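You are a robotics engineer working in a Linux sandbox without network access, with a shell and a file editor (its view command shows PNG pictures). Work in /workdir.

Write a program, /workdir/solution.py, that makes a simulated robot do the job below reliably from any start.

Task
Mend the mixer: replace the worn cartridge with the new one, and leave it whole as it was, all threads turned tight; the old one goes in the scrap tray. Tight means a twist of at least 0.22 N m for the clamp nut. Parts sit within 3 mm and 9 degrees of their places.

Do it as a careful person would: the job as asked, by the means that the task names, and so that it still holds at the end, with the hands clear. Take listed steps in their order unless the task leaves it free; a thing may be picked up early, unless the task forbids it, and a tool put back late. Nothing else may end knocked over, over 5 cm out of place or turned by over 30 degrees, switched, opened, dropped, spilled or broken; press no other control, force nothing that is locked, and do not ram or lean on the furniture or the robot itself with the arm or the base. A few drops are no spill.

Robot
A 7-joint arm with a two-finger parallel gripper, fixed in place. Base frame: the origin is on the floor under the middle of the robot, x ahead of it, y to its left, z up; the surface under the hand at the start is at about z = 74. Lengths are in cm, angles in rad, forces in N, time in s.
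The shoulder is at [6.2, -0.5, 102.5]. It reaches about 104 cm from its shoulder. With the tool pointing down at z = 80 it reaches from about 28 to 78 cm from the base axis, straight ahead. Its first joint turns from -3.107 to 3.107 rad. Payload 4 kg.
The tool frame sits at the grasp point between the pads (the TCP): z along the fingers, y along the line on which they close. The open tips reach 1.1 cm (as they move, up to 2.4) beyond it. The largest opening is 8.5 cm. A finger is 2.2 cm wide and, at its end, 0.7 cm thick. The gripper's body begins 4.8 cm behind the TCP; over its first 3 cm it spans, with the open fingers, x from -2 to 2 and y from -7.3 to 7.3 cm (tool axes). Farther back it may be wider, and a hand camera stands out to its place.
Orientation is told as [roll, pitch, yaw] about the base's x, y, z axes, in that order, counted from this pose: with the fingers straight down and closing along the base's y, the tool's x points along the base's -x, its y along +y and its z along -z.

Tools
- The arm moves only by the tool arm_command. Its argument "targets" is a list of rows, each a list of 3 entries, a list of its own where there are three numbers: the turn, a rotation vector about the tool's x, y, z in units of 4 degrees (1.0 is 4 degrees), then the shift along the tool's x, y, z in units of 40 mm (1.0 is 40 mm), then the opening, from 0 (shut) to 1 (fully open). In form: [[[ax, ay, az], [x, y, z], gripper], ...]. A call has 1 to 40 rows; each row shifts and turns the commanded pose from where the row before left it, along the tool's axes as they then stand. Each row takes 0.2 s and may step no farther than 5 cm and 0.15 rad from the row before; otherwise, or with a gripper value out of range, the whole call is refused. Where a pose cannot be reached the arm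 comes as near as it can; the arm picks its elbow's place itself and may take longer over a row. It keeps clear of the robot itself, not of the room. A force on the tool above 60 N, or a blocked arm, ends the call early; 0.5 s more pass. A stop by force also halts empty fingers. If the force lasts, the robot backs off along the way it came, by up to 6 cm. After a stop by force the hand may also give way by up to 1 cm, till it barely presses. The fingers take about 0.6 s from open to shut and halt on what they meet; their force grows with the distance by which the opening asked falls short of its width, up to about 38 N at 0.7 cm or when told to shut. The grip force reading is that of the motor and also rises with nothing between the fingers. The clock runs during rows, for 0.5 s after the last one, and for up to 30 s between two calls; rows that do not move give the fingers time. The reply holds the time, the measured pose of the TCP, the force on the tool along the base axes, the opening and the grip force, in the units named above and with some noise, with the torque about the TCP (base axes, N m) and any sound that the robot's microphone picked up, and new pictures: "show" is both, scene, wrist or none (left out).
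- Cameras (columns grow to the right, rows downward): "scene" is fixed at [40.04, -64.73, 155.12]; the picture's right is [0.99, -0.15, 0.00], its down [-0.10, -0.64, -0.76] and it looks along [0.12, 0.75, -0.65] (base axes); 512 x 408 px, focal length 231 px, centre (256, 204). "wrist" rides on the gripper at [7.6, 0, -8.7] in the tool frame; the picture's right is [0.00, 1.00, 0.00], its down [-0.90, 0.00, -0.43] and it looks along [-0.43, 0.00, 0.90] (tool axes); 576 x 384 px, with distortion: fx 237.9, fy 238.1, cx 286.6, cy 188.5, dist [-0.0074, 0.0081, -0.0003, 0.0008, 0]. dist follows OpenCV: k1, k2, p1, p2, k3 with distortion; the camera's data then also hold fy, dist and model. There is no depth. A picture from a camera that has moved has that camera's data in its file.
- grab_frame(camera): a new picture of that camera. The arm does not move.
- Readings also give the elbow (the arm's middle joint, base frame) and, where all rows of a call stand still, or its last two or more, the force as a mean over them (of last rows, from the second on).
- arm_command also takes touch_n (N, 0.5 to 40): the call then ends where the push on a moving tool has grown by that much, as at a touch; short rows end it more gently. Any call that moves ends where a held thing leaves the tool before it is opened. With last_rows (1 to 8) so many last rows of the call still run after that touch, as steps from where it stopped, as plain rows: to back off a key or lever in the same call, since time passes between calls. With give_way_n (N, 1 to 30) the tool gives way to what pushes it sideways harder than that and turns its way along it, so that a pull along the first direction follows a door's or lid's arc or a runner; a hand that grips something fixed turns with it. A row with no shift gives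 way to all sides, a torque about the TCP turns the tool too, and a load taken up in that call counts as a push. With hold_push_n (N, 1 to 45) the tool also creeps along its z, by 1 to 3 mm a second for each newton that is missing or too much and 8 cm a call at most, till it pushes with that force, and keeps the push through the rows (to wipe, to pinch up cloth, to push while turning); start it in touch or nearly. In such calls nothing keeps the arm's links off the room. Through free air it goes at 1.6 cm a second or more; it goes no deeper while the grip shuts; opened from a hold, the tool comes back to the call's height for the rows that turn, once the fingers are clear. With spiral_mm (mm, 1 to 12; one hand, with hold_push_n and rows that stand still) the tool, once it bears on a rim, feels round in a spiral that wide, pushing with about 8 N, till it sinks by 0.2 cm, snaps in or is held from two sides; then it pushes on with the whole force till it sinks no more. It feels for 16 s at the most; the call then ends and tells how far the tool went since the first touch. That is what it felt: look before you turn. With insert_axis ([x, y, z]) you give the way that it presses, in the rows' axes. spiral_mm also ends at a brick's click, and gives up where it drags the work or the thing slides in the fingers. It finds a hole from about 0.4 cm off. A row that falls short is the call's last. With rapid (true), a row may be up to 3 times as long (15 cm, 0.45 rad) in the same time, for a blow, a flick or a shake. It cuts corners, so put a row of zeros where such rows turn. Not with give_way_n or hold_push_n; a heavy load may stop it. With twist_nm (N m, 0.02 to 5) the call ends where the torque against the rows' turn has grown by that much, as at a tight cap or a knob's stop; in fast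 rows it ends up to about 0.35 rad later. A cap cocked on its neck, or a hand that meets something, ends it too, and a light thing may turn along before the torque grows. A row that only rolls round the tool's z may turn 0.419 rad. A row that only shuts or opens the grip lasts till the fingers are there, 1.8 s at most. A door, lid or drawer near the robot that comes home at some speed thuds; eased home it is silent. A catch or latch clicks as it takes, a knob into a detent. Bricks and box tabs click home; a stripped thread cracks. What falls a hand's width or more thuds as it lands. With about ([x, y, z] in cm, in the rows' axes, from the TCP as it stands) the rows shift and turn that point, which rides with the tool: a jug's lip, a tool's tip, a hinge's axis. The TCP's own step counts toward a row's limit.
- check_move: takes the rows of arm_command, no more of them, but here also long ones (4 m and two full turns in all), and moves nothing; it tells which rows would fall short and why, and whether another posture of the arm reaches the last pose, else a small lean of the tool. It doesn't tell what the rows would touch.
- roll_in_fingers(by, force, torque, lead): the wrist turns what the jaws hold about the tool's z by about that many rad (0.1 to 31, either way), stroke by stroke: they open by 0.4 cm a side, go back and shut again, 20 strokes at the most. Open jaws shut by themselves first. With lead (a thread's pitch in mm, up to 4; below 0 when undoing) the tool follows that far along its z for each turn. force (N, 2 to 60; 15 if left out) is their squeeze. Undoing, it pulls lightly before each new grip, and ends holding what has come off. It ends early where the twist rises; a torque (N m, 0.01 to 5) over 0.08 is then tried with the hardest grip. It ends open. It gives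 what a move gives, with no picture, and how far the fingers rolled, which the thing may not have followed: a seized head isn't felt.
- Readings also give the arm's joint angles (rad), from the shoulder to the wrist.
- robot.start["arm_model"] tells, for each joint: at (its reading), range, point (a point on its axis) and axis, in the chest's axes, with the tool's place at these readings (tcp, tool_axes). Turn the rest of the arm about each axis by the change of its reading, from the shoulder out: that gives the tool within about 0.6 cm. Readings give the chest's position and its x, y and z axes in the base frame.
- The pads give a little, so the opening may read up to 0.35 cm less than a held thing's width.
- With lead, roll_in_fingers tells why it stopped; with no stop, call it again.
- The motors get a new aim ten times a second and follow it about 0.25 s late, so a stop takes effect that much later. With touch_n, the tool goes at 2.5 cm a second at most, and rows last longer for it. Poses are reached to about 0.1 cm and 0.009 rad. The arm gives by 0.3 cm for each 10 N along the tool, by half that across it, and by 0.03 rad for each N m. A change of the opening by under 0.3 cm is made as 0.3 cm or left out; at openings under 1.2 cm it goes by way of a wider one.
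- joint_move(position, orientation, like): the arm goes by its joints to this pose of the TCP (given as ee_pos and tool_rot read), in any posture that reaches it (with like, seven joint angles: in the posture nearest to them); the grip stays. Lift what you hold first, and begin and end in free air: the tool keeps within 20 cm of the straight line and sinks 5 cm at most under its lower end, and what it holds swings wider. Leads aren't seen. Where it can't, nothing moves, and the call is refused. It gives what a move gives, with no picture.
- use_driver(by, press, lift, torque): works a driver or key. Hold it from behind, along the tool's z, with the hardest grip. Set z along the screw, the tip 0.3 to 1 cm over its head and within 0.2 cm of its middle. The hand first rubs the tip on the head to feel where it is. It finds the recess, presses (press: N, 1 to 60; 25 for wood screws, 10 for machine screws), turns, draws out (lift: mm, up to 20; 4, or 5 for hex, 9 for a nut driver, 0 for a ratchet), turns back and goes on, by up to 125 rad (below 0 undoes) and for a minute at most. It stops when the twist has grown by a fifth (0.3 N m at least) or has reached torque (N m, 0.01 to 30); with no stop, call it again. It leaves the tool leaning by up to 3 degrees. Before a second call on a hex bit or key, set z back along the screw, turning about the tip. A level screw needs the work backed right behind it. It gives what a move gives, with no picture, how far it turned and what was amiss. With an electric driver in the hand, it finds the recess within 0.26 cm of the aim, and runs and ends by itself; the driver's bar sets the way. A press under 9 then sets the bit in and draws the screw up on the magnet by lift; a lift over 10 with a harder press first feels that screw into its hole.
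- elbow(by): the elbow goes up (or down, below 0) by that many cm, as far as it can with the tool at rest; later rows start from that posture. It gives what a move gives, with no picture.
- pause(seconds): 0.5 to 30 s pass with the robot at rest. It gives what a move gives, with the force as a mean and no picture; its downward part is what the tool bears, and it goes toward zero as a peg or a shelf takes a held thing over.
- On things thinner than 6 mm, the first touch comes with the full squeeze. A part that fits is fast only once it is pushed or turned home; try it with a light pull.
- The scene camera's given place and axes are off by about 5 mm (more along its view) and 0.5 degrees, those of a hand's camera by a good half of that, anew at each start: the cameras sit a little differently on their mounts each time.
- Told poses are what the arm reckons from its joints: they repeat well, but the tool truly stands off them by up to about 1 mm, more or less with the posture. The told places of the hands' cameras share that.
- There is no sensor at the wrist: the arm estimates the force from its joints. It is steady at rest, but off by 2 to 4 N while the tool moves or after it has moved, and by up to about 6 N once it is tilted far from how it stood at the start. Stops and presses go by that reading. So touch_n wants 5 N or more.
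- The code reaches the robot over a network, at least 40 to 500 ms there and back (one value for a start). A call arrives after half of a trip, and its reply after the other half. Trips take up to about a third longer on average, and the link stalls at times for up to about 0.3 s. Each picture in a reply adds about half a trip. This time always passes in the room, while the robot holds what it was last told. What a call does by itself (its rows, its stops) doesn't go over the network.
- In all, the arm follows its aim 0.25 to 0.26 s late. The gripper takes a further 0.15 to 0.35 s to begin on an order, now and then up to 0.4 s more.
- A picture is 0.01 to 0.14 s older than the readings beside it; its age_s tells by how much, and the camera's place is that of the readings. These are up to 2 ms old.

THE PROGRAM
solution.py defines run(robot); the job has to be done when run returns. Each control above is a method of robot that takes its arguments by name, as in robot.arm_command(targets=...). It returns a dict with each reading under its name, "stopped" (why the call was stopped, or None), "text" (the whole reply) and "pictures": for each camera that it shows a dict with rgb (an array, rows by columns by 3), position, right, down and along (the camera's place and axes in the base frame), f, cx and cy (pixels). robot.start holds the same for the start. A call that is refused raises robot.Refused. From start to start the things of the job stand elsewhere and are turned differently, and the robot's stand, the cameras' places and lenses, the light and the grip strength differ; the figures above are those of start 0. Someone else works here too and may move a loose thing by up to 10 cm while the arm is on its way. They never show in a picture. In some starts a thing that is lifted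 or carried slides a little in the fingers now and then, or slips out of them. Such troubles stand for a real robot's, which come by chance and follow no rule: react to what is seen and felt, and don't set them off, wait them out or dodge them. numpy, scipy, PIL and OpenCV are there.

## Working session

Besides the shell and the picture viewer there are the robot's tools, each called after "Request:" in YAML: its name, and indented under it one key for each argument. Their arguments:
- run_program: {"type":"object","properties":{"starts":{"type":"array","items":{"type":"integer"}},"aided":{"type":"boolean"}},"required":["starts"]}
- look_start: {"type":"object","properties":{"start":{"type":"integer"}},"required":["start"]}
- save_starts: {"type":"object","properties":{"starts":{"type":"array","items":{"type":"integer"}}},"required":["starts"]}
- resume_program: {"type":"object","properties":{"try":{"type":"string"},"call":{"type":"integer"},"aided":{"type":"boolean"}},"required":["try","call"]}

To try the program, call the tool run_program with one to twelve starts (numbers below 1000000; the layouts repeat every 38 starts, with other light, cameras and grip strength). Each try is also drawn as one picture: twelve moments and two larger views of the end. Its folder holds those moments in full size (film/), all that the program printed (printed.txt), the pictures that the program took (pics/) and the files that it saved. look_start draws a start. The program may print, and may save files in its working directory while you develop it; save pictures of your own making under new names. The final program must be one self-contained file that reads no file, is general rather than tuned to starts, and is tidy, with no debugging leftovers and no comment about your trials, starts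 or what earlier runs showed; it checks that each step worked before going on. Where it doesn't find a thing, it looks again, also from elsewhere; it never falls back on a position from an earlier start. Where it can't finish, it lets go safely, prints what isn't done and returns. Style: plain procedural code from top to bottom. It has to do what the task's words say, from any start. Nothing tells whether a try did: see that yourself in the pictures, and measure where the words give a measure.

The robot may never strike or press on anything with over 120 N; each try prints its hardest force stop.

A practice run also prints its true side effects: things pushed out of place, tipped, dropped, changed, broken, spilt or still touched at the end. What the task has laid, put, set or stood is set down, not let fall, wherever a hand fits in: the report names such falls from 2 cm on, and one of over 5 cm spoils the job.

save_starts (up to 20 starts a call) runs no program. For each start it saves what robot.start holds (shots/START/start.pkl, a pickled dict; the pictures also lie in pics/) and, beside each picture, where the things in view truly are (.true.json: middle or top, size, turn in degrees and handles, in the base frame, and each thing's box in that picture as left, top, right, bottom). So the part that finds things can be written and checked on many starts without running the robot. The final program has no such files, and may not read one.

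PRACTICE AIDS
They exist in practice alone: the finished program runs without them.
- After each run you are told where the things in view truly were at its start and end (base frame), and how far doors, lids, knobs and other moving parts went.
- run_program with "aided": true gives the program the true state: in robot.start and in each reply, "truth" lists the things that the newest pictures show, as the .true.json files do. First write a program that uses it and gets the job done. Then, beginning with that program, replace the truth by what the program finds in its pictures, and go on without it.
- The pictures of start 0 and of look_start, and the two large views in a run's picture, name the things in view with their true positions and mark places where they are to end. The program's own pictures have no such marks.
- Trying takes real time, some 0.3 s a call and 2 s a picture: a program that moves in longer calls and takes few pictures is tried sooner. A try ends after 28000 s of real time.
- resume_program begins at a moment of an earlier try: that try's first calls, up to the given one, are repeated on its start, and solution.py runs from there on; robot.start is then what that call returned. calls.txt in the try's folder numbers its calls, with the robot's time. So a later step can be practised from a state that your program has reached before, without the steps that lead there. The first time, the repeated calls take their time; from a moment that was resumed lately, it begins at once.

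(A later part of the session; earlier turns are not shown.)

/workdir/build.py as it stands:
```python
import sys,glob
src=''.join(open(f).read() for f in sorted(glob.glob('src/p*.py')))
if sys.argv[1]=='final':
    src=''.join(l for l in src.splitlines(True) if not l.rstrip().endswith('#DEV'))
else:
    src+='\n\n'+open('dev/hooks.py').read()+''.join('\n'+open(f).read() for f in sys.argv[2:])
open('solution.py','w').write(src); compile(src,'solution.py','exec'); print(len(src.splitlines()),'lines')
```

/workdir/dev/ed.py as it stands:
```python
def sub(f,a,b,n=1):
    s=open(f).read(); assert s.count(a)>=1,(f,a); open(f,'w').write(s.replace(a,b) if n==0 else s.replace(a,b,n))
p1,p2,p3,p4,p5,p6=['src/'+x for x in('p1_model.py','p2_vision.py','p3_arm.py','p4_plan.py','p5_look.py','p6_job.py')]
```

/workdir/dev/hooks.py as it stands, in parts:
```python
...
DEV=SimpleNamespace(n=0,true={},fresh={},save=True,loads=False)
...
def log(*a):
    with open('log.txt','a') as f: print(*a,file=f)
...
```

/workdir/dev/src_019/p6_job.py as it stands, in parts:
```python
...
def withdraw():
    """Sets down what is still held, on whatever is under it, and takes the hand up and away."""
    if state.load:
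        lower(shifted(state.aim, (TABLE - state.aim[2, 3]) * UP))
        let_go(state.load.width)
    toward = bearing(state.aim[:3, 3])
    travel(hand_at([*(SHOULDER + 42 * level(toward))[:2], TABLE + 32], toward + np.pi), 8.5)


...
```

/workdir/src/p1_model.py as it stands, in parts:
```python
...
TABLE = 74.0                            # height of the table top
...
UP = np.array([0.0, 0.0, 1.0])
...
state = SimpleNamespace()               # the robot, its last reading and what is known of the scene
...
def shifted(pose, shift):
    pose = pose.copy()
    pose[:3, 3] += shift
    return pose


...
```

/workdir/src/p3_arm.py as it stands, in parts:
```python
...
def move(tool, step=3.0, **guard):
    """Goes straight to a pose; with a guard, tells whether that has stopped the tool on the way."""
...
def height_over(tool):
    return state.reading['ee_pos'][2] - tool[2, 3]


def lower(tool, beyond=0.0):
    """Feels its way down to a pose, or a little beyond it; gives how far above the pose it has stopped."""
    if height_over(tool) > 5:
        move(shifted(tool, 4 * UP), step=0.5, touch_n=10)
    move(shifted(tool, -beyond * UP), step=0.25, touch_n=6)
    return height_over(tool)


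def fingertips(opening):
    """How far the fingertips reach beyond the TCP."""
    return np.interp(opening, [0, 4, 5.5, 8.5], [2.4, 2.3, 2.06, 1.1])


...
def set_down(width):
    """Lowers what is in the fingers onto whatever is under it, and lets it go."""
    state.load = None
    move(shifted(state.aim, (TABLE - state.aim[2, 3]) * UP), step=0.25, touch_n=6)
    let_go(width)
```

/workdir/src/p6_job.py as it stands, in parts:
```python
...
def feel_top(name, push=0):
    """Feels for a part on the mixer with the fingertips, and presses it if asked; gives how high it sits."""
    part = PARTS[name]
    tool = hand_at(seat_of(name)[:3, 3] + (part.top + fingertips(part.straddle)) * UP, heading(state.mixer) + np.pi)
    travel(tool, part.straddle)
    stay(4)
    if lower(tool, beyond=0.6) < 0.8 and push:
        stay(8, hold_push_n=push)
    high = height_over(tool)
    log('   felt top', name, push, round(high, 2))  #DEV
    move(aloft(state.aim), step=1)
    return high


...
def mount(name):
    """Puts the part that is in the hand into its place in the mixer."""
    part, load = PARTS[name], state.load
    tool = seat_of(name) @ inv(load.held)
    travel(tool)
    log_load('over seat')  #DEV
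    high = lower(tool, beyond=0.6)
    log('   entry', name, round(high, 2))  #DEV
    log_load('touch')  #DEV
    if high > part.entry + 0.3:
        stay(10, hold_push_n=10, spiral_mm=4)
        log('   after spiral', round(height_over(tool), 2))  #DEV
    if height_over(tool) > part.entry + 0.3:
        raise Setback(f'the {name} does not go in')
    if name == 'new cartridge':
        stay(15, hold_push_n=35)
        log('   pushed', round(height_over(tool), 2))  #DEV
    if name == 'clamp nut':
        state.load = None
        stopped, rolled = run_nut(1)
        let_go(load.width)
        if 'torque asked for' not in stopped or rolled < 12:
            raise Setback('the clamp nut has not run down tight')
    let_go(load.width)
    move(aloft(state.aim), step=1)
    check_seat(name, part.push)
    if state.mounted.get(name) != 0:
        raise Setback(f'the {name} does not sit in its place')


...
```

```bash
cd /workdir && python - <<'EOF'
import glob,re,collections
c=collections.Counter(); n=0; fails=[]
for f in sorted(glob.glob('runs/*/printed.txt')):
    k=int(f[5:8])
    if k<19 or k in (22,23,24,26,27): continue
    t=open(f).read(); n+=1
    for l in t.split('\n'):
        if l.startswith('Setback'): c[l[9:70]]+=1
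    if 'mended' not in t: fails.append((f,[l[9:50] for l in t.split('\n')][:4]))
print(n); [print(v,k) for k,v in c.most_common()]; [print(x) for x in fails]
EOF
grep -h -B3 "SETBACK.*slipped" runs/0{19,20,21,25,28,29,3?}_*/log.txt | grep "left the tool" | sed 's/ j \[[^]]*\]//; s/the held thing left.*is //' | cut -c8-190
```

```text
146
24 the arm does not get to its aim.
24 the hand cannot get at the new cartridge.
21 the lever has slipped.
21 the clamp nut has slipped.
18 the limit ring has slipped.
18 the trim dome has slipped.
14 the trim dome was let go (test).
14 the new cartridge has slipped.
14 the clamp nut does not sit in its place.
13 the clamp nut is not in sight.
12 the clamp nut was let go (test).
12 the lever is not in sight.
12 the hand cannot get at the lever.
12 the worn cartridge has not come off.
10 the lever was let go (test).
10 the clamp nut has not come off its thread.
10 the fingers have missed the limit ring.
9 the fingers have missed the clamp nut.
9 the worn cartridge was let go (test).
9 the fingers have missed the worn cartridge.
9 the hand cannot get at the trim dome.
8 the trim dome is not in sight.
8 the limit ring was let go (test).
7 the new cartridge was let go (test).
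7 the fingers have missed the lever.
7 the worn cartridge has slipped.
6 the fingers meet something on the way down to the new cartrid
6 the scrap tray has been moved.
6 the limit ring is not in sight.
6 the trim dome is no longer where it was.
6 the arm was stopped: stopped in row 2: the arm was blocked; t
5 the fingers have missed the trim dome.
5 the new cartridge is not in sight.
5 the new cartridge does not sit in its place.
4 the trim dome does not go in.
3 the worn cartridge meets something on the way down.
3 the arm was stopped: stopped in row 3: the arm was blocked; t
3 the trim dome does not sit in its place.
2 the lever is no longer where it was.
2 the trim dome meets something on the way down.
2 the new cartridge has not come off.
1 the arm was stopped: stopped in row 7: the arm was blocked (h
1 the limit ring does not sit in its place.
1 the hand cannot get at the worn cartridge.
1 the arm was stopped: stopped in row 19: the arm was blocked; 
1 the clamp nut does not go in.
1 the fingers meet something on the way down to the trim dome.
1 the fingers meet something on the way down to the lever.
('runs/019_start22/printed.txt', ['the arm does not get to its aim.', 'the arm does not get to its aim.', 'the arm does not get to its aim.', 'the arm does not get to its aim.'])
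('runs/019_start8/printed.txt', ['the arm does not get to its aim.', 'the arm does not get to its aim.', 'the arm does not get to its aim.', 'the arm does not get to its aim.'])
('runs/020_start13/printed.txt', ['the worn cartridge was let go (test).', 'the new cartridge was let go (test).', 'the new cartridge was let go (test).', 'the new cartridge has slipped.'])
('runs/020_start17/printed.txt', ['the trim dome was let go (test).', 'the limit ring was let go (test).', 'the clamp nut was let go (test).', 'the new cartridge was let go (test).'])
('runs/020_start18/printed.txt', ['the trim dome was let go (test).', 'the worn cartridge was let go (test).', 'the fingers have missed the worn cartridg', 'the scrap tray has been moved.'])
('runs/020_start22/printed.txt', ['the lever was let go (test).', 'the trim dome was let go (test).', 'the fingers have missed the limit ring.', 'the hand cannot get at the lever.'])
('runs/020_start9/printed.txt', ['the worn cartridge was let go (test).', 'the fingers have missed the worn cartridg', 'the fingers have missed the worn cartridg', 'the fingers have missed the worn cartridg'])
('runs/021_start24/printed.txt', ['the lever has slipped.', 'the trim dome was let go (test).', 'the trim dome is not in sight.', 'the trim dome is no longer where it was.'])
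('runs/021_start26/printed.txt', ['the lever was let go (test).', 'the trim dome was let go (test).', 'the clamp nut has not come off its thread', 'the clamp nut is not in sight.'])
('runs/021_start27/printed.txt', ['the trim dome was let go (test).', 'the worn cartridge was let go (test).', 'the new cartridge was let go (test).', 'the new cartridge was let go (test).'])
('runs/021_start28/printed.txt', ['the lever was let go (test).', 'the clamp nut was let go (test).', 'the clamp nut is not in sight.', 'the clamp nut has not come off its thread'])
('runs/021_start30/printed.txt', ['the trim dome was let go (test).', 'the fingers have missed the limit ring.', 'the limit ring is not in sight.', 'the fingers have missed the limit ring.'])
('runs/025_start26/printed.txt', ['the arm was stopped: stopped in row 19: t', 'the arm was stopped: stopped in row 3: th', 'the arm was stopped: stopped in row 3: th', 'the arm was stopped: stopped in row 3: th'])
('runs/025_start4/printed.txt', ['the fingers have missed the trim dome.', 'the hand cannot get at the trim dome.', 'the hand cannot get at the trim dome.', 'the hand cannot get at the trim dome.'])
('runs/028_start26/printed.txt', ['the lever has slipped.', 'the worn cartridge has not come off.', 'the scrap tray has been moved.', 'the hand cannot get at the new cartridge.'])
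('runs/029_start18/printed.txt', ['the clamp nut has slipped.', 'the clamp nut has slipped.', 'the clamp nut has slipped.', 'the clamp nut has slipped.'])
('runs/032_start5004/printed.txt', ['the limit ring has slipped.', 'the fingers meet something on the way dow', 'the fingers meet something on the way dow', 'the hand cannot get at the new cartridge.'])
('runs/036_start5042/printed.txt', ['the lever has slipped.', 'the clamp nut does not sit in its place.', 'the clamp nut does not sit in its place.', 'the clamp nut does not sit in its place.'])
('runs/038_start5042/printed.txt', ['the worn cartridge has slipped.', 'the new cartridge does not sit in its pla', 'the new cartridge has not come off.', 'the new cartridge does not sit in its pla'])
('runs/039_start5038/printed.txt', ['the trim dome has slipped.', 'the worn cartridge has not come off.', 'the trim dome has slipped.', 'the trim dome is not in sight.'])
 travel<mount t 768.0 p [61.64, 24.15, 87.06] [0.0, 0.002, -3.126] F [2.1, 2.2, -1.1] w 0.0 stopped in row 6:  
 lower<put_down t 199.0 p [59.51, 31.02, 80.87] [-0.005, 0.001, -3.138] F [0.1, -0.3, -0.7] w 1.32 stopped in row 27: 
 travel<mount t 693.7 p [69.54, 19.02, 93.56] [-0.003, 0.002, 2.096] F [0.3, -0.2, 1.1] w 0.0 stopped in row 6:  
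 lower<put_down t 582.6 p [42.59, 23.04, 86.18] [0.0, -0.007, -3.14] F [1.0, 0.2, 2.0] w 2.31 stopped in row 16: ['heard: thud']
 travel<mount t 518.1 p [69.37, -7.94, 83.65] [0.004, 0.004, -3.129] F [0.4, 0.3, 0.7] w 2.33 stopped in row 4:  
 travel<put_down t 167.8 p [62.52, 24.21, 93.54] [0.002, 0.0, 3.14] F [0.7, -1.2, 0.8] w 0.41 stopped in row 7:  ['heard: thud']
 travel<put_down t 65.5 p [62.49, 11.59, 93.46] [0.002, 0.006, -3.142] F [-0.3, 0.3, 1.7] w 2.83 stopped in row 6:  ['heard: thud']
 travel<mount t 494.9 p [45.51, -19.92, 91.96] [0.002, -0.002, 2.616] F [0.0, -0.9, 0.4] w 0.0 stopped in row 6:  
 lower<put_down t 69.7 p [63.53, 24.0, 81.06] [0.001, -0.003, 3.138] F [-0.4, 2.2, -1.1] w 2.07 stopped in row 26: 
 travel<mount t 489.0 p [58.93, -4.22, 91.56] [0.0, 0.004, 2.763] F [-0.2, 0.7, 1.1] w 0.0 stopped in row 6:  
 lower<put_down t 119.1 p [49.54, 0.12, 83.75] [0.002, -0.002, 3.138] F [2.2, 1.4, 1.1] w 4.23 stopped in row 20: ['heard: thud']
 take_off<lay_out t 316.4 p [62.48, 4.03, 88.49] [-0.004, -0.002, 0.206] F [0.9, -1.3, -0.2] w 3.6 stopped in row 6:  
 take_off<lay_out t 63.8 p [72.54, 9.02, 93.39] [-0.001, 0.005, 3.142] F [-0.8, -1.2, -1.4] w 1.37 stopped in row 16: 
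 lower<put_down t 111.8 p [66.72, -8.19, 79.79] [-0.002, 0.007, 3.138] F [2.2, -0.7, 5.5] w 1.35 stopped in row 7:  
 travel<mount t 433.4 p [75.62, 2.52, 88.78] [-0.005, 0.003, 1.583] F [0.0, 0.2, 5.2] w 0.0 stopped in row 4:  
 travel<put_down t 553.1 p [69.23, -19.8, 93.53] [-0.007, 0.002, 2.796] F [-1.6, 0.3, -0.3] w 0.0 stopped in row 7:  ['heard: thud']
 travel<mount t 719.0 p [54.47, 23.06, 89.14] [-0.002, 0.002, 3.133] F [-1.5, 0.1, -1.3] w 0.0 stopped in row 4:  
 travel<mount t 971.2 p [61.27, -4.16, 93.45] [0.007, -0.002, -3.141] F [-2.6, 0.4, -0.5] w 0.0 stopped in row 4:  ['heard: thud']
 travel<put_down t 527.3 p [75.95, 8.41, 90.58] [-0.002, 0.21, -2.522] F [0.5, -0.3, -0.3] w 0.0 stopped in row 5:  
 lower<put_down t 933.0 p [61.57, 31.09, 83.76] [-0.002, 0.002, -3.142] F [-0.2, 1.0, -0.9] w 0.0 stopped in row 21: 
 travel<mount t 1193.4 p [53.87, 13.72, 85.73] [0.0, 0.003, -3.033] F [-0.3, -0.6, 1.0] w 0.0 stopped in row 5:  
 lower<put_down t 68.8 p [63.47, 24.02, 87.19] [0.0, -0.002, -3.141] F [-0.1, 0.4, -1.1] w 1.55 stopped in row 13: 
 travel<mount t 1050.3 p [62.89, 15.59, 93.54] [-0.004, 0.002, -3.112] F [-0.3, -0.9, 0.8] w 0.0 stopped in row 4:  ['heard: thud', 'stops so far: 1']
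 travel<put_down t 1184.5 p [52.94, 18.12, 87.58] [0.002, 0.207, -2.943] F [0.7, -1.4, -0.7] w 0.0 stopped in row 6:  ['stops so far: 1']
 travel<put_down t 416.1 p [62.99, 4.97, 92.54] [-0.004, 0.002, 1.729] F [0.1, -1.7, -2.7] w 0.0 stopped in row 6:  
 lower<put_down t 75.2 p [58.45, 14.03, 88.2] [0.003, 0.0, 3.14] F [-0.4, 0.7, 1.4] w 0.56 stopped in row 11: 
 travel<mount t 557.9 p [44.08, 31.76, 84.48] [0.002, 0.004, -2.618] F [-1.7, 0.0, -1.3] w 2.36 stopped in row 5:  
 lower<put_down t 64.6 p [53.49, 19.12, 85.57] [0.003, -0.002, 3.142] F [-0.9, -0.7, 1.2] w 2.29 stopped in row 17: 
 travel<mount t 709.5 p [58.4, 12.58, 93.51] [-0.002, 0.002, 3.136] F [-0.1, 0.4, -0.5] w 0.0 stopped in row 4:  ['heard: thud', 'stops so far: 1']
 travel<put_down t 404.7 p [72.48, -4.08, 93.48] [-0.004, 0.002, 3.133] F [-0.2, -2.0, 0.3] w 0.0 stopped in row 5:  ['heard: thud']
 travel<put_down t 807.2 p [52.63, -7.96, 86.35] [0.002, 0.002, 3.136] F [-1.4, 0.0, -4.0] w 2.76 stopped in row 5:  
 travel<mount t 989.0 p [58.7, 19.16, 90.01] [-0.004, 0.002, -3.14] F [1.3, 1.1, -3.6] w 2.4 stopped in row 8:  
 travel<mount t 806.0 p [53.66, 19.09, 84.3] [-0.002, 0.0, -3.129] F [1.0, 0.2, -2.2] w 2.23 stopped in row 5:  
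 travel<put_down t 176.9 p [52.65, -20.88, 93.46] [-0.002, 0.004, 3.14] F [0.2, 0.3, 0.0] w 0.0 stopped in row 10: ['heard: thud']
 lower<put_down t 119.6 p [48.44, 15.81, 91.39] [0.002, 0.0, -3.138] F [0.3, -0.7, 0.4] w 2.27 stopped in row 5:  ['heard: thud']
 travel<put_down t 752.5 p [50.68, 9.97, 93.57] [0.005, 0.003, -3.138] F [-1.3, 0.5, -0.8] w 0.0 stopped in row 8:  ['heard: thud, thud, thud', 'stops so far: 1']
 travel<put_down t 571.6 p [68.89, -4.2, 93.85] [-0.003, 0.0, 3.14] F [-2.1, -0.3, 0.5] w 0.0 stopped in row 5:  ['heard: thud', 'stops so far: 1']
```

```bash
cd /workdir && python - <<'EOF'
exec(open('dev/ed.py').read())
sub(p3,'''gives how far above the pose it has stopped."""
    if height_over(tool) > 5:
        move(shifted(tool, 4 * UP), step=0.5, touch_n=10)
    move(shifted(tool, -beyond * UP), step=0.25, touch_n=6)
''','''gives how far above the pose it has stopped.

    The force is only an estimate, so a touch short of the pose has to be felt twice at the same height.
    """
    if height_over(tool) > 5:
        move(shifted(tool, 4 * UP), step=0.5, touch_n=10)
    touch = np.inf
    while move(shifted(tool, -beyond * UP), step=0.25, touch_n=6) and 0.25 < height_over(tool) < touch - 0.15:
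        touch = height_over(tool)
        log('   early touch', round(touch, 2))  #DEV
''')
sub(p3,"    move(shifted(state.aim, (TABLE - state.aim[2, 3]) * UP), step=0.25, touch_n=6)\n","    lower(shifted(state.aim, (TABLE - state.aim[2, 3]) * UP))\n")
EOF
python build.py dev
```

```text
1277 lines
```

Request:
run_program:
  starts: [37,5042,6000,6001,6002,6003,6004,6005,6006,6007,6008,6009]
  aided: true

```text
start 37: the program ran to its end; ended at 880 s after 284 calls; force stops 0; side effects: none; picture: runs/040_start37/film.png
truly, at the start (base frame, cm): new cartridge middle [72.2, -10.1, 77.9], turned 9.0 degrees; mixer lever middle [64.7, 4.0, 88.6], turned -90.0 degrees; trim dome middle [67.5, 4.0, 85.2], turned -90.0 degrees; scrap tray top [65.5, -26.0, 74.4], turned -90.0 degrees
truly, at the end (base frame, cm): mixer lever middle [64.8, 4.1, 88.6], turned -91.0 degrees; trim dome middle [67.5, 4.0, 85.2], turned -95.0 degrees; worn cartridge middle [65.5, -26.1, 78.3], turned -119.0 degrees; scrap tray top [65.5, -26.0, 74.4], turned -90.0 degrees
Setback: the limit ring has slipped.
The mixer is mended.

start 5042: the program ran to its end; ended at 924 s after 310 calls; force stops 0; side effects: none; picture: runs/040_start5042/film.png
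truly, at the start (base frame, cm): new cartridge middle [63.1, 4.9, 77.9], turned -141.0 degrees; mixer lever middle [69.7, 9.0, 88.6], turned -90.0 degrees; trim dome middle [72.5, 9.0, 85.2], turned -90.0 degrees; scrap tray top [73.4, -15.8, 74.4], turned 143.0 degrees
truly, at the end (base frame, cm): mixer lever middle [69.8, 9.1, 88.6], turned -91.0 degrees; trim dome middle [72.5, 9.0, 85.2], turned -90.0 degrees; worn cartridge middle [73.5, -15.8, 78.3], turned -90.0 degrees; scrap tray top [73.4, -15.8, 74.4], turned 143.0 degrees
Setback: the lever has slipped.
The mixer is mended.

start 6000: the program ran to its end; ended at 833 s after 282 calls; force stops 0; side effects: none; picture: runs/040_start6000/film.png
truly, at the start (base frame, cm): new cartridge middle [71.2, -9.6, 77.9], turned 136.0 degrees; mixer lever middle [69.7, 9.0, 88.6], turned -90.0 degrees; trim dome middle [72.5, 9.0, 85.2], turned -90.0 degrees; scrap tray top [70.5, -21.0, 74.4], turned -90.0 degrees
truly, at the end (base frame, cm): mixer lever middle [69.8, 9.0, 88.6], turned -90.0 degrees; trim dome middle [72.5, 9.0, 85.2], turned -90.0 degrees; worn cartridge middle [69.4, -21.0, 78.3], turned -120.0 degrees; scrap tray top [70.5, -21.0, 74.4], turned -90.0 degrees
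Setback: the fingers have missed the clamp nut.
The mixer is mended.

start 6001: the program ran to its end; ended at 823 s after 284 calls; force stops 0; side effects: none; picture: runs/040_start6001/film.png
truly, at the start (base frame, cm): new cartridge middle [78.4, -9.8, 77.9], turned -162.0 degrees; mixer lever middle [69.7, -1.0, 88.6], turned -90.0 degrees; trim dome middle [72.5, -1.0, 85.2], turned -90.0 degrees; scrap tray top [64.7, -23.5, 74.4], turned 154.0 degrees
truly, at the end (base frame, cm): mixer lever middle [69.8, -0.9, 88.6], turned -90.0 degrees; trim dome middle [72.5, -1.0, 85.2], turned -90.0 degrees; worn cartridge middle [64.7, -23.3, 78.3], turned -60.0 degrees; scrap tray top [64.7, -23.5, 74.4], turned 154.0 degrees; scrap tray middle [64.7, -23.5, 75.5], turned 154.0 degrees
The mixer is mended.

start 6002: the program ran to its end; ended at 750 s after 265 calls; force stops 0; side effects: none; picture: runs/040_start6002/film.png
truly, at the start (base frame, cm): new cartridge middle [49.1, -1.7, 77.9], turned -147.0 degrees; mixer lever middle [59.7, 9.0, 88.6], turned -90.0 degrees; trim dome middle [62.5, 9.0, 85.2], turned -90.0 degrees; scrap tray top [53.1, -15.2, 74.4], turned -53.0 degrees
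truly, at the end (base frame, cm): mixer lever middle [59.8, 9.1, 88.6], turned -90.0 degrees; trim dome middle [62.5, 9.0, 85.2], turned -90.0 degrees; worn cartridge middle [53.5, -15.2, 78.3], turned -90.0 degrees; scrap tray top [53.1, -15.2, 74.4], turned -53.0 degrees; scrap tray middle [53.1, -15.2, 75.5], turned -53.0 degrees
The mixer is mended.

start 6003: the program ran to its end; ended at 752 s after 265 calls; force stops 0; side effects: none; picture: runs/040_start6003/film.png
truly, at the start (base frame, cm): new cartridge middle [72.2, -10.2, 77.9], turned 9.0 degrees; mixer lever middle [64.7, 4.0, 88.6], turned -90.0 degrees; trim dome middle [67.5, 4.0, 85.2], turned -90.0 degrees; scrap tray top [65.5, -26.0, 74.4], turned -90.0 degrees
truly, at the end (base frame, cm): mixer lever middle [64.8, 4.0, 88.6], turned -90.0 degrees; trim dome middle [67.5, 4.0, 85.2], turned -96.0 degrees; worn cartridge middle [65.5, -26.1, 78.3], turned -120.0 degrees; scrap tray top [65.5, -26.0, 74.4], turned -90.0 degrees
Setback: the limit ring has slipped.
The mixer is mended.

start 6004: the program ran to its end; ended at 806 s after 266 calls; force stops 0; side effects: none; picture: runs/040_start6004/film.png
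truly, at the start (base frame, cm): new cartridge middle [70.8, -4.4, 77.9], turned -120.0 degrees; mixer lever middle [64.7, 14.0, 88.6], turned -90.0 degrees; trim dome middle [67.5, 14.0, 85.2], turned -90.0 degrees; scrap tray top [58.0, -7.5, 74.4], turned 24.0 degrees
truly, at the end (base frame, cm): mixer lever middle [64.8, 14.0, 88.6], turned -90.0 degrees; trim dome middle [67.5, 14.0, 85.2], turned -85.0 degrees; worn cartridge middle [58.2, -7.5, 78.3], turned -120.0 degrees; scrap tray top [58.0, -7.5, 74.4], turned 24.0 degrees; scrap tray middle [58.0, -7.5, 75.5], turned 24.0 degrees
The mixer is mended.

start 6005: the program ran to its end; ended at 799 s after 266 calls; force stops 0; side effects: none; picture: runs/040_start6005/film.png
truly, at the start (base frame, cm): new cartridge middle [60.5, -3.7, 77.9], turned -151.0 degrees; mixer lever middle [64.7, 9.0, 88.6], turned -90.0 degrees; trim dome middle [67.5, 9.0, 85.2], turned -90.0 degrees; scrap tray top [65.5, -21.0, 74.4], turned -90.0 degrees
truly, at the end (base frame, cm): mixer lever middle [64.8, 9.0, 88.6], turned -90.0 degrees; trim dome middle [67.5, 9.0, 85.2], turned -90.0 degrees; worn cartridge middle [65.4, -21.1, 78.3], turned -120.0 degrees; scrap tray top [65.5, -21.0, 74.4], turned -90.0 degrees; scrap tray middle [65.5, -21.0, 75.5], turned -90.0 degrees
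The mixer is mended.

start 6006: the program ran to its end; ended at 801 s after 281 calls; force stops 0; side effects: none; picture: runs/040_start6006/film.png
truly, at the start (base frame, cm): new cartridge middle [62.3, -11.0, 77.9], turned -17.0 degrees; mixer lever middle [64.7, 9.0, 88.6], turned -90.0 degrees; trim dome middle [67.5, 9.0, 85.2], turned -90.0 degrees; scrap tray top [65.5, -21.0, 74.4], turned -90.0 degrees; scrap tray middle [65.5, -21.0, 75.5], turned -90.0 degrees
truly, at the end (base frame, cm): mixer lever middle [64.8, 9.0, 88.6], turned -90.0 degrees; trim dome middle [67.5, 9.0, 85.2], turned -89.0 degrees; worn cartridge middle [65.4, -21.1, 78.3], turned -120.0 degrees; scrap tray top [65.5, -21.0, 74.4], turned -90.0 degrees
Setback: the fingers have missed the limit ring.
The mixer is mended.

start 6007: the program ran to its end; ended at 813 s after 269 calls; force stops 0; side effects: none; picture: runs/040_start6007/film.png
truly, at the start (base frame, cm): new cartridge middle [51.7, 2.5, 77.9], turned 108.0 degrees; mixer lever middle [59.7, 9.0, 88.6], turned -90.0 degrees; trim dome middle [62.5, 9.0, 85.2], turned -90.0 degrees; scrap tray top [60.5, -21.0, 74.4], turned -90.0 degrees
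truly, at the end (base frame, cm): mixer lever middle [59.8, 9.0, 88.6], turned -90.0 degrees; trim dome middle [62.5, 9.0, 85.2], turned -91.0 degrees; worn cartridge middle [60.5, -21.0, 78.3], turned -120.0 degrees; scrap tray top [60.5, -21.0, 74.4], turned -90.0 degrees; scrap tray middle [60.5, -21.0, 75.5], turned -90.0 degrees; mixer leaflet middle [85.7, 13.4, 87.3], turned -74.0 degrees
The mixer is mended.

start 6008: the program ran to its end; ended at 807 s after 266 calls; force stops 0; side effects: none; picture: runs/040_start6008/film.png
truly, at the start (base frame, cm): new cartridge middle [54.3, -20.8, 77.9], turned 83.0 degrees; mixer lever middle [59.7, 4.0, 88.6], turned -90.0 degrees; trim dome middle [62.5, 4.0, 85.2], turned -90.0 degrees; scrap tray top [69.4, -12.3, 74.4], turned 177.0 degrees
truly, at the end (base frame, cm): mixer lever middle [59.8, 4.0, 88.6], turned -90.0 degrees; trim dome middle [62.5, 4.0, 85.2], turned -89.0 degrees; worn cartridge middle [69.6, -12.5, 78.3], turned -150.0 degrees; scrap tray middle [69.4, -12.3, 75.5], turned 177.0 degrees
The mixer is mended.

start 6009: the program ran to its end; ended at 911 s after 291 calls; force stops 0; side effects: none; picture: runs/040_start6009/film.png
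truly, at the start (base frame, cm): new cartridge middle [64.3, 2.6, 77.9], turned 164.0 degrees; mixer lever middle [59.7, 19.0, 88.6], turned -90.0 degrees; trim dome middle [62.5, 19.0, 85.2], turned -90.0 degrees; scrap tray top [52.6, 0.2, 74.4], turned 97.0 degrees
truly, at the end (base frame, cm): mixer lever middle [59.8, 19.1, 88.6], turned -90.0 degrees; trim dome middle [62.5, 19.0, 85.2], turned -91.0 degrees; worn cartridge middle [52.7, 0.3, 78.3], turned -90.0 degrees; scrap tray top [52.6, 0.2, 74.4], turned 97.0 degrees; scrap tray middle [52.6, 0.2, 75.5], turned 97.0 degrees; mixer leaflet middle [82.7, 25.5, 87.3], turned -87.0 degrees
Setback: the trim dome does not go in.
The mixer is mended.
```

```bash
cd /workdir && for d in runs/040_*; do echo "== $d: $(grep 'felt top\|early touch\|entry\|spiral\|pushed\|SETBACK' $d/log.txt | grep -v '^      \.' | sed 's/^ *//; s/felt top/F/; s/early touch/e/; s/new cartridge/cart/; s/clamp //; s/limit //; s/trim //; s/after spiral/sp/' | tr '\n' ';')"; done; grep -B16 -A12 "SETBACK" runs/040_start6009/log.txt | sed 's/ j \[[^]]*\]//' | cut -c1-260
```

```text
== runs/040_start37: F lever 8 0.12;e 2.64;entry cart 2.64;pushed 0.01;F cart 30 0.02;e 0.67;entry nut 0.67;F nut 8 0.06;SETBACK the ring has slipped;F ring 0 -0.64;entry ring 0.04;F ring 8 0.09;entry dome 0.07;F dome 40 -0.03;entry lever 0.17;F lever 8 0.02;
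== runs/040_start5042: e 0.28;F lever 8 0.27;e 1.0;e 3.09;entry cart 3.09;sp 2.48;pushed 0.49;F cart 30 0.01;e 0.62;entry nut 0.62;F nut 8 0.03;entry ring 0.18;F ring 8 0.05;entry dome 0.24;F dome 40 0.04;SETBACK the lever has slipped;F lever 0 -0.65;e 0.47;entry lever 0.52;sp 0.17;F lever 8 0.0;
== runs/040_start6000: F lever 8 0.02;e 2.59;entry cart 2.59;pushed -0.04;F cart 30 -0.02;SETBACK the fingers have missed the nut;e 0.57;entry nut 0.57;F nut 8 0.04;entry ring 0.03;F ring 8 0.02;e 1.22;entry dome 0.18;F dome 40 0.08;entry lever 0.2;F lever 8 0.0;
== runs/040_start6001: F lever 8 -0.12;e 2.58;entry cart 2.52;pushed -0.08;F cart 30 0.01;e 0.61;entry nut 0.61;F nut 8 0.06;entry ring -0.02;F ring 8 0.06;entry dome 0.14;F dome 40 0.07;entry lever 0.15;F lever 8 -0.01;
== runs/040_start6002: F lever 8 0.02;e 2.62;entry cart 2.62;pushed 0.02;F cart 30 0.0;e 0.56;entry nut 0.56;F nut 8 0.05;entry ring -0.02;F ring 8 0.04;entry dome 0.13;F dome 40 0.08;entry lever 0.17;F lever 8 0.0;
== runs/040_start6003: F lever 8 0.05;SETBACK the ring has slipped;F ring 0 -0.62;e 2.6;entry cart 2.59;pushed -0.03;F cart 30 -0.02;e 0.59;entry nut 0.59;F nut 8 0.01;entry ring -0.0;F ring 8 0.05;entry dome 0.12;F dome 40 0.08;entry lever 0.17;F lever 8 -0.02;
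== runs/040_start6004: F lever 8 0.02;e 2.72;entry cart 2.72;pushed 0.08;F cart 30 -0.0;e 0.29;entry nut 0.29;F nut 8 0.04;entry ring -0.01;F ring 8 0.04;entry dome 0.14;F dome 40 0.08;entry lever 0.17;F lever 8 -0.01;
== runs/040_start6005: F lever 8 0.02;e 0.46;e 2.63;entry cart 2.63;pushed 0.03;F cart 30 -0.02;e 0.6;entry nut 0.6;F nut 8 0.04;entry ring 0.05;F ring 8 0.03;entry dome 0.13;F dome 40 -0.01;entry lever 0.17;F lever 8 0.0;
== runs/040_start6006: F lever 8 0.06;e 2.73;entry cart 2.66;pushed 0.08;F cart 30 -0.01;e 0.64;entry nut 0.64;F nut 8 0.05;SETBACK the fingers have missed the ring;entry ring 0.02;F ring 8 0.05;entry dome 0.18;F dome 40 0.08;entry lever 0.18;F lever 8 0.0;
== runs/040_start6007: F lever 8 0.05;e 2.7;entry cart 2.59;pushed 0.08;F cart 30 0.0;e 0.61;entry nut 0.61;F nut 8 0.04;entry ring 0.02;F ring 8 0.07;e 1.8;entry dome 1.81;sp 0.19;F dome 40 0.04;entry lever 0.22;F lever 8 0.0;
== runs/040_start6008: F lever 8 0.08;e 2.63;entry cart 2.63;pushed -0.01;F cart 30 -0.02;e 1.16;entry nut 1.15;sp 0.64;F nut 8 0.04;entry ring 0.02;F ring 8 0.02;entry dome 0.16;F dome 40 0.05;entry lever 0.18;F lever 8 -0.01;
== runs/040_start6009: F lever 8 0.02;e 2.61;entry cart 2.61;pushed -0.02;F cart 30 -0.0;e 0.67;entry nut 0.67;F nut 8 0.05;entry ring -0.02;F ring 8 0.05;e 1.85;entry dome 1.82;sp 0.62;SETBACK the dome does not go in;e 0.41;entry dome 0.19;F dome 40 0.09;entry lever 0.22;F lever 8 0.02;
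      . travel<pick_up t 742.0 p [68.55, -11.11, 93.52] [0.002, 0.0, -3.134] F [-0.2, -1.2, -1.3] w 7.88  
      . pick_up<install t 746.9 p [68.59, -11.1, 83.44] [0.001, -0.002, -3.138] F [0.6, -0.5, 0.5] w 7.88  
      . picture 53 pick_up-install
   hover share 0.76
      . lower<grasp t 749.7 p [68.58, -11.1, 80.53] [0.001, -0.002, -3.138] F [-0.2, -1.5, 0.5] w 7.88  
      . lower<grasp t 753.8 p [68.61, -11.15, 76.49] [0.001, -0.002, -3.138] F [-1.4, -0.8, 0.1] w 7.88  
      . grasp<pick_up t 756.2 p [68.56, -11.13, 76.58] [0.001, 0.0, -3.138] F [-0.7, -1.2, 0.3] w 5.47  
      . travel<mount t 758.9 p [68.55, -11.17, 93.39] [0.001, -0.002, -3.138] F [0.8, -1.0, -1.0] w 5.47  
      . travel<mount t 762.0 p [62.63, 18.98, 93.53] [0.003, 0.0, -3.14] F [-0.9, -2.0, -1.3] w 5.47  
      . lower<mount t 764.5 p [62.62, 18.97, 90.0] [0.001, 0.0, -3.138] F [0.3, -0.7, -1.0] w 5.47  
      . lower<mount t 767.8 p [62.62, 18.94, 87.84] [0.001, 0.0, -3.138] F [-0.8, -1.6, 1.5] w 5.47 stopped in row 12: the force on the tool changed by as much as was ask 
   early touch 1.85
      . lower<mount t 769.3 p [62.67, 18.98, 87.81] [0.0, 0.0, 3.138] F [-0.4, -1.6, -0.3] w 5.47 stopped in row 3: the force on the tool changed by as much as was aske 
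   entry trim dome 1.82
      . mount<install t 776.0 p [62.58, 18.92, 86.61] [-0.016, -0.018, 3.14] F [-1.1, -0.6, -0.5] w 5.47 stopped in row 10: it sank and bears again, or is held from two sides; ['the tool went since the first touch: [-0.11, -0.07, -1.17]']
   after spiral 0.62
SETBACK the trim dome does not go in
      . travel<put_down t 777.8 p [62.6, 18.93, 93.57] [-0.016, -0.019, 3.14] F [-0.4, -2.0, -2.4] w 5.47  
      . travel<put_down t 780.9 p [68.53, -10.98, 93.4] [0.0, -0.002, -3.142] F [-0.7, -0.6, -1.2] w 5.47  
      . picture 54 put_down-park
      . put_down<park t 782.6 p [68.52, -10.99, 93.49] [0.004, 0.0, 3.141] F [0.1, -1.1, -0.3] w 5.47  
      . lower<put_down t 789.0 p [68.53, -11.04, 80.56] [0.004, -0.002, 3.141] F [-1.2, -0.3, 0.2] w 5.47  
      . lower<put_down t 793.6 p [68.62, -11.02, 76.9] [0.004, -0.002, 3.141] F [0.0, -0.9, -1.8] w 5.47 stopped in row 19: the force on the tool changed by as much as was ask 
   early touch 0.41
      . lower<put_down t 795.1 p [68.6, -11.02, 76.68] [0.003, 0.0, -3.142] F [-1.4, -1.3, -0.6] w 5.47 stopped in row 3: the force on the tool changed by as much as was aske 
   put down trim dome 0.19
      . let_go<put_down t 796.8 p [68.6, -11.05, 76.69] [-0.005, 0.002, 3.142] F [-0.7, -0.8, 0.1] w 7.88  
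      . put_down<park t 799.3 p [68.58, -11.03, 80.75] [-0.005, 0.004, 3.142] F [0.2, -0.2, -1.2] w 7.88  
      . travel<look_from t 801.6 p [68.49, -11.03, 93.45] [-0.005, 0.002, 3.142] F [-0.1, 0.2, -0.4] w 7.84  
```

```bash
cd /workdir && for s in 6000 6006; do grep -B12 -A22 "SETBACK" runs/040_start$s/log.txt | grep "SIGHT\|grasp<\|hover\|SETBACK" | sed 's/ j \[[^]]*\]//' | cut -c1-200; done
```

```text
SIGHT clamp nut merit 0.89 up [0. 0. 1.] [45.4  23.94] err [-0.1  -0.06 -0.07] yaw err 0.4 true tilt 0
   hover share 0.87
      . grasp<pick_up t 515.6 p [45.37, 23.94, 76.45] [-0.003, 0.002, -2.601] F [-0.8, -0.7, -1.1] w 0.0  
SETBACK the fingers have missed the clamp nut
SIGHT clamp nut merit 0.87 up [0. 0. 1.] [39.12 26.01] err [-0.08 -0.09 -0.07] yaw err 1.4 true tilt 0
   hover share 0.84
SIGHT limit ring merit 0.94 up [0. 0. 1.] [55.46 36.08] err [-0.04  0.08 -0.02] yaw err 0.2 true tilt 0
   hover share 0.95
      . grasp<pick_up t 643.6 p [55.5, 36.07, 76.62] [-0.002, 0.0, -2.62] F [1.5, -0.2, 1.8] w 0.0  
SETBACK the fingers have missed the limit ring
SIGHT limit ring merit 0.93 up [0. 0. 1.] [55.75 28.43] err [-0.05  0.03 -0.02] yaw err 1.0 true tilt 0
   hover share 0.95
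      . grasp<pick_up t 673.9 p [55.85, 28.43, 76.51] [0.0, -0.002, -1.576] F [0.8, -1.5, 2.2] w 3.39  
```

```bash
cd /workdir && python build.py final && rm -rf dev/src_041 && cp -r src dev/src_041 && md5sum solution.py && diff dev/solution_final_034.py solution.py; awk 'length>120' solution.py | wc -l; grep -n "log(\|DEV\|truth\|open(\|pickle" solution.py; python -m pyflakes solution.py 2>&1 | head -3
```

```text
1197 lines
be5988fa64f1564dc59803d13280d75b  solution.py
179c179
<     'lever': loose(LEVER, LEVER_RESTS, seat=12.85, top=2.75),
---
>     'lever': loose(LEVER, LEVER_RESTS, seat=12.85, top=2.8),
408,409c408,409
<     state.reading, state.aim = reply, aim
<     if aim is None or reply['stopped'] or norm(reply['ee_pos'] - aim[:3, 3]) > 0.2:
---
>     state.reading = dict(reply, ee_pos=reply['ee_pos'] - state.sag * UP)
>     if aim is None or reply['stopped'] or norm(state.reading['ee_pos'] - aim[:3, 3]) > 0.2:
504c504,507
<     """Feels its way down to a pose, or a little beyond it; gives how far above the pose it has stopped."""
---
>     """Feels its way down to a pose, or a little beyond it; gives how far above the pose it has stopped.
> 
>     The force is only an estimate, so a touch short of the pose has to be felt twice at the same height.
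>     """
507c510,512
<     move(shifted(tool, -beyond * UP), step=0.25, touch_n=6)
---
>     touch = np.inf
>     while move(shifted(tool, -beyond * UP), step=0.25, touch_n=6) and 0.25 < height_over(tool) < touch - 0.15:
>         touch = height_over(tool)
547c552
<     move(shifted(state.aim, (TABLE - state.aim[2, 3]) * UP), step=0.25, touch_n=6)
---
>     lower(shifted(state.aim, (TABLE - state.aim[2, 3]) * UP))
744a750,751
> 
> 
748,749c755
<     view = prepared(state.robot.grab_frame(camera='wrist')['pictures']['wrist'])
<     return view
---
>     return prepared(state.robot.grab_frame(camera='wrist')['pictures']['wrist'])
1000c1006
<     """Feels for a part on the mixer with the fingertips, and presses it if asked; notes how high it sits."""
---
>     """Feels for a part on the mixer with the fingertips, and presses it if asked; gives how high it sits."""
1007a1014,1020
>     move(aloft(state.aim), step=1)
>     return high
> 
> 
> def check_seat(name, push=0):
>     """Feels whether a part is on the mixer; if it is, notes how far it is from home."""
>     high = feel_top(name, push)
1010d1022
<     move(aloft(state.aim), step=1)
1033c1045
<     feel_top(name, part.push)
---
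>     check_seat(name, part.push)
1044c1056
<         feel_top(name)                  # a part that is lost may have stayed on the mixer
---
>         check_seat(name)                # a part that is lost may have stayed on the mixer
1113a1126,1135
> def gauge_height():
>     """Feels the top of the whole mixer, to learn by how much the heights that the arm tells are off."""
>     high = feel_top('lever', push=8)
>     if abs(high) > 0.6:
>         raise Setback('the top of the mixer is not felt where it is seen')
>     state.sag = high
>     note(state.robot.pause(seconds=0.5))
>     return True
> 
> 
1146a1169
>     state.sag = 0.0                             # how much lower the tool is than the arm tells
1153a1177
>              ('gauge its height', gauge_height),
0
27:# log(red / green) and log(blue / green) of each colour, once the table's green is scaled to grey
198:    light = np.log(smooth / table + 0.04)
python3.13: No module named pyflakes
```

Request:
run_program:
  starts: [7000,7001,7002,7003,7004,7005,7006,7007,7008,7009,7010,7011]

```text
start 7000: the program ran to its end; ended at 857 s after 296 calls; force stops 0; side effects: none; picture: runs/041_start7000/film.png
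truly, at the start (base frame, cm): new cartridge middle [75.5, 2.5, 77.9], turned 91.0 degrees; mixer lever middle [69.7, 19.0, 88.6], turned -90.0 degrees; trim dome middle [72.5, 19.0, 85.2], turned -90.0 degrees; scrap tray top [61.3, 8.5, 74.4], turned -162.0 degrees; scrap tray middle [61.3, 8.5, 75.5], turned -162.0 degrees
truly, at the end (base frame, cm): mixer lever middle [69.8, 19.0, 88.6], turned -90.0 degrees; trim dome middle [72.5, 19.0, 85.2], turned -90.0 degrees; worn cartridge middle [61.6, 8.6, 78.3], turned -30.0 degrees; scrap tray top [61.3, 8.5, 74.4], turned -162.0 degrees; scrap tray middle [61.3, 8.5, 75.5], turned -162.0 degrees
Setback: the worn cartridge has not come off.
Setback: the lever is no longer where it was.
The mixer is mended.

start 7001: the program ran to its end; ended at 825 s after 284 calls; force stops 0; side effects: none; picture: runs/041_start7001/film.png
truly, at the start (base frame, cm): new cartridge middle [67.9, -10.4, 77.9], turned 145.0 degrees; mixer lever middle [59.7, 4.0, 88.6], turned -90.0 degrees; trim dome middle [62.5, 4.0, 85.2], turned -90.0 degrees; scrap tray top [60.5, -26.0, 74.4], turned -90.0 degrees
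truly, at the end (base frame, cm): mixer lever middle [59.8, 4.0, 88.6], turned -90.0 degrees; trim dome middle [62.5, 4.0, 85.2], turned -90.0 degrees; worn cartridge middle [60.5, -26.0, 78.3], turned -120.0 degrees; scrap tray top [60.5, -26.0, 74.4], turned -90.0 degrees; scrap tray middle [60.5, -26.0, 75.5], turned -90.0 degrees
Setback: the new cartridge has slipped.
The mixer is mended.

start 7002: the program ran to its end; ended at 851 s after 265 calls; force stops 0; side effects: none; picture: runs/041_start7002/film.png
truly, at the start (base frame, cm): new cartridge middle [73.4, 13.8, 77.9], turned 169.0 degrees; mixer lever middle [69.7, 4.0, 88.6], turned -90.0 degrees; trim dome middle [72.5, 4.0, 85.2], turned -90.0 degrees; scrap tray top [61.6, -15.8, 74.4], turned 9.0 degrees
truly, at the end (base frame, cm): mixer lever middle [69.8, 4.1, 88.6], turned -90.0 degrees; trim dome middle [72.5, 4.0, 85.2], turned -83.0 degrees; worn cartridge middle [61.8, -15.9, 78.3], turned -120.0 degrees; scrap tray top [61.6, -15.8, 74.4], turned 9.0 degrees; scrap tray middle [61.6, -15.8, 75.5], turned 9.0 degrees
The mixer is mended.

start 7003: the program ran to its end; ended at 804 s after 328 calls; force stops 0; side effects: mx nut on the floor; picture: runs/041_start7003/film.png
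truly, at the start (base frame, cm): new cartridge middle [46.0, 1.2, 77.9], turned -50.0 degrees; mixer lever middle [59.7, 14.0, 88.6], turned -90.0 degrees; trim dome middle [62.5, 14.0, 85.2], turned -90.0 degrees; scrap tray top [69.4, 2.8, 74.4], turned 111.0 degrees
truly, at the end (base frame, cm): new cartridge middle [46.0, 1.2, 77.9], turned -50.0 degrees; limit ring middle [65.6, -16.0, 74.5], turned -90.0 degrees; mixer lever middle [50.5, 30.3, 75.8], turned -112.0 degrees; clamp nut middle [-51.1, 71.1, 2.4], turned 162.0 degrees; trim dome middle [53.5, -10.0, 75.7], turned -90.0 degrees; worn cartridge middle [62.6, 14.0, 84.9], turned -90.0 degrees; scrap tray top [69.4, 2.8, 74.4], turned 111.0 degrees; scrap tray middle [69.4, 2.8, 75.5], turned 111.0 degrees
Setback: the clamp nut has slipped.
Setback: the clamp nut is not in sight.
Setback: the clamp nut is not in sight.
Setback: the clamp nut is not in sight.
Setback: the clamp nut is not in sight.
Setback: the clamp nut is not in sight.
Setback: the clamp nut is not in sight.
Setback: the clamp nut is not in sight.
Setback: the clamp nut is not in sight.
Setback: the clamp nut is not in sight.
Not done: unscrew the clamp nut, scrap the worn cartridge, fit the new cartridge, screw the clamp nut tight, fit the limit ring, fit the trim dome, fit the lever.

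start 7004: the program ran to its end; ended at 777 s after 279 calls; force stops 0; side effects: none; picture: runs/041_start7004/film.png
truly, at the start (base frame, cm): new cartridge middle [63.3, -12.3, 77.9], turned 132.0 degrees; mixer lever middle [69.7, -1.0, 88.6], turned -90.0 degrees; trim dome middle [72.5, -1.0, 85.2], turned -90.0 degrees; scrap tray top [70.5, -31.0, 74.4], turned -90.0 degrees
truly, at the end (base frame, cm): mixer lever middle [69.8, -0.8, 88.7], turned -94.0 degrees; trim dome middle [72.5, -1.0, 85.2], turned -96.0 degrees; worn cartridge middle [68.5, -31.0, 78.3], turned -120.0 degrees; scrap tray top [70.5, -31.0, 74.4], turned -90.0 degrees
The mixer is mended.

start 7005: the program ran to its end; ended at 1558 s after 644 calls; force stops 0; side effects: none; picture: runs/041_start7005/film.png
truly, at the start (base frame, cm): new cartridge middle [53.4, -7.4, 77.9], turned -58.0 degrees; mixer lever middle [59.7, -1.0, 88.6], turned -90.0 degrees; trim dome middle [62.5, -1.0, 85.2], turned -90.0 degrees; scrap tray top [64.9, -20.3, 74.4], turned 128.0 degrees
truly, at the end (base frame, cm): mixer lever middle [59.8, -1.0, 88.6], turned -90.0 degrees; trim dome middle [62.5, -1.0, 85.2], turned 175.0 degrees; worn cartridge middle [65.1, -20.3, 78.3], turned -90.0 degrees; scrap tray top [64.9, -20.3, 74.4], turned 128.0 degrees; scrap tray middle [64.9, -20.3, 75.5], turned 128.0 degrees
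Setback: the trim dome has slipped.
Setback: the new cartridge has slipped.
Setback: the new cartridge is no longer where it was.
Setback: the new cartridge has slipped.
Setback: the trim dome has slipped.
The mixer is mended.

start 7006: the program ran to its end; ended at 751 s after 266 calls; force stops 0; side effects: none; picture: runs/041_start7006/film.png
truly, at the start (base frame, cm): new cartridge middle [65.9, -7.9, 77.9], turned -32.0 degrees; mixer lever middle [59.7, 4.0, 88.6], turned -90.0 degrees; trim dome middle [62.5, 4.0, 85.2], turned -90.0 degrees; scrap tray top [60.5, -26.0, 74.4], turned -90.0 degrees
truly, at the end (base frame, cm): mixer lever middle [59.8, 4.0, 88.6], turned -90.0 degrees; trim dome middle [62.5, 4.0, 85.2], turned -91.0 degrees; worn cartridge middle [60.5, -26.0, 78.3], turned -120.0 degrees; scrap tray top [60.5, -26.0, 74.4], turned -90.0 degrees; scrap tray middle [60.5, -26.0, 75.5], turned -90.0 degrees
The mixer is mended.

start 7007: the program ran to its end; ended at 784 s after 281 calls; force stops 0; side effects: none; picture: runs/041_start7007/film.png
truly, at the start (base frame, cm): new cartridge middle [70.8, -18.7, 77.9], turned 84.0 degrees; mixer lever middle [64.7, 4.0, 88.6], turned -90.0 degrees; trim dome middle [67.5, 4.0, 85.2], turned -90.0 degrees; scrap tray top [55.8, -11.1, 74.4], turned 37.0 degrees
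truly, at the end (base frame, cm): mixer lever middle [64.8, 4.0, 88.6], turned -90.0 degrees; trim dome middle [67.5, 4.0, 85.2], turned -91.0 degrees; worn cartridge middle [56.0, -11.1, 78.3], turned -120.0 degrees; scrap tray top [55.8, -11.1, 74.4], turned 37.0 degrees; scrap tray middle [55.8, -11.1, 75.5], turned 37.0 degrees
Setback: the fingers have missed the clamp nut.
The mixer is mended.

start 7008: the program ran to its end; ended at 852 s after 285 calls; force stops 0; side effects: none; picture: runs/041_start7008/film.png
truly, at the start (base frame, cm): new cartridge middle [53.5, 13.3, 77.9], turned 97.0 degrees; mixer lever middle [64.7, 19.0, 88.6], turned -90.0 degrees; trim dome middle [67.5, 19.0, 85.2], turned -90.0 degrees; scrap tray top [65.5, -11.0, 74.4], turned -90.0 degrees
truly, at the end (base frame, cm): mixer lever middle [64.8, 19.1, 88.6], turned -90.0 degrees; trim dome middle [67.5, 19.0, 85.2], turned -90.0 degrees; worn cartridge middle [65.5, -10.9, 78.3], turned -91.0 degrees; scrap tray top [65.5, -11.0, 74.4], turned -90.0 degrees; scrap tray middle [65.5, -11.0, 75.5], turned -90.0 degrees
Setback: the worn cartridge has slipped.
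The mixer is mended.

start 7009: the program ran to its end; ended at 890 s after 277 calls; force stops 0; side effects: none; picture: runs/041_start7009/film.png
truly, at the start (base frame, cm): new cartridge middle [68.6, -16.2, 77.9], turned -70.0 degrees; mixer lever middle [64.7, 4.0, 88.6], turned -90.0 degrees; trim dome middle [67.5, 4.0, 85.2], turned -90.0 degrees; scrap tray top [65.5, -26.0, 74.4], turned -90.0 degrees
truly, at the end (base frame, cm): mixer lever middle [64.8, 4.0, 88.6], turned -90.0 degrees; trim dome middle [67.5, 4.0, 85.2], turned -90.0 degrees; worn cartridge middle [65.6, -26.0, 78.3], turned -120.0 degrees; scrap tray top [65.5, -26.0, 74.4], turned -90.0 degrees
Setback: the trim dome is no longer where it was.
The mixer is mended.

start 7010: the program ran to its end; ended at 805 s after 284 calls; force stops 0; side effects: none; picture: runs/041_start7010/film.png
truly, at the start (base frame, cm): new cartridge middle [64.5, -8.6, 77.9], turned 52.0 degrees; mixer lever middle [59.7, 4.0, 88.6], turned -90.0 degrees; trim dome middle [62.5, 4.0, 85.2], turned -90.0 degrees; scrap tray top [60.5, -26.0, 74.4], turned -90.0 degrees
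truly, at the end (base frame, cm): mixer lever middle [59.8, 4.0, 88.6], turned -89.0 degrees; trim dome middle [62.5, 4.0, 85.2], turned -91.0 degrees; worn cartridge middle [60.6, -26.2, 78.3], turned -119.0 degrees; scrap tray top [60.5, -26.0, 74.4], turned -90.0 degrees; mixer leaflet middle [81.2, -0.5, 87.3], turned -84.0 degrees; scrap tray middle [60.5, -26.0, 75.5], turned -90.0 degrees
Setback: the clamp nut has slipped.
The mixer is mended.

start 7011: the program ran to its end; ended at 847 s after 300 calls; force stops 0; side effects: none; picture: runs/041_start7011/film.png
truly, at the start (base frame, cm): new cartridge middle [67.1, -8.2, 77.9], turned -84.0 degrees; mixer lever middle [64.7, 4.0, 88.6], turned -90.0 degrees; trim dome middle [67.5, 4.0, 85.2], turned -90.0 degrees; scrap tray top [65.5, -26.0, 74.4], turned -90.0 degrees
truly, at the end (base frame, cm): mixer lever middle [64.8, 4.0, 88.6], turned -91.0 degrees; trim dome middle [67.5, 4.0, 85.2], turned -66.0 degrees; worn cartridge middle [65.5, -26.0, 78.3], turned -120.0 degrees; scrap tray top [65.5, -26.0, 74.4], turned -90.0 degrees
Setback: the trim dome has slipped.
Setback: the limit ring has slipped.
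Setback: the lever is no longer where it was.
The mixer is mended.
```

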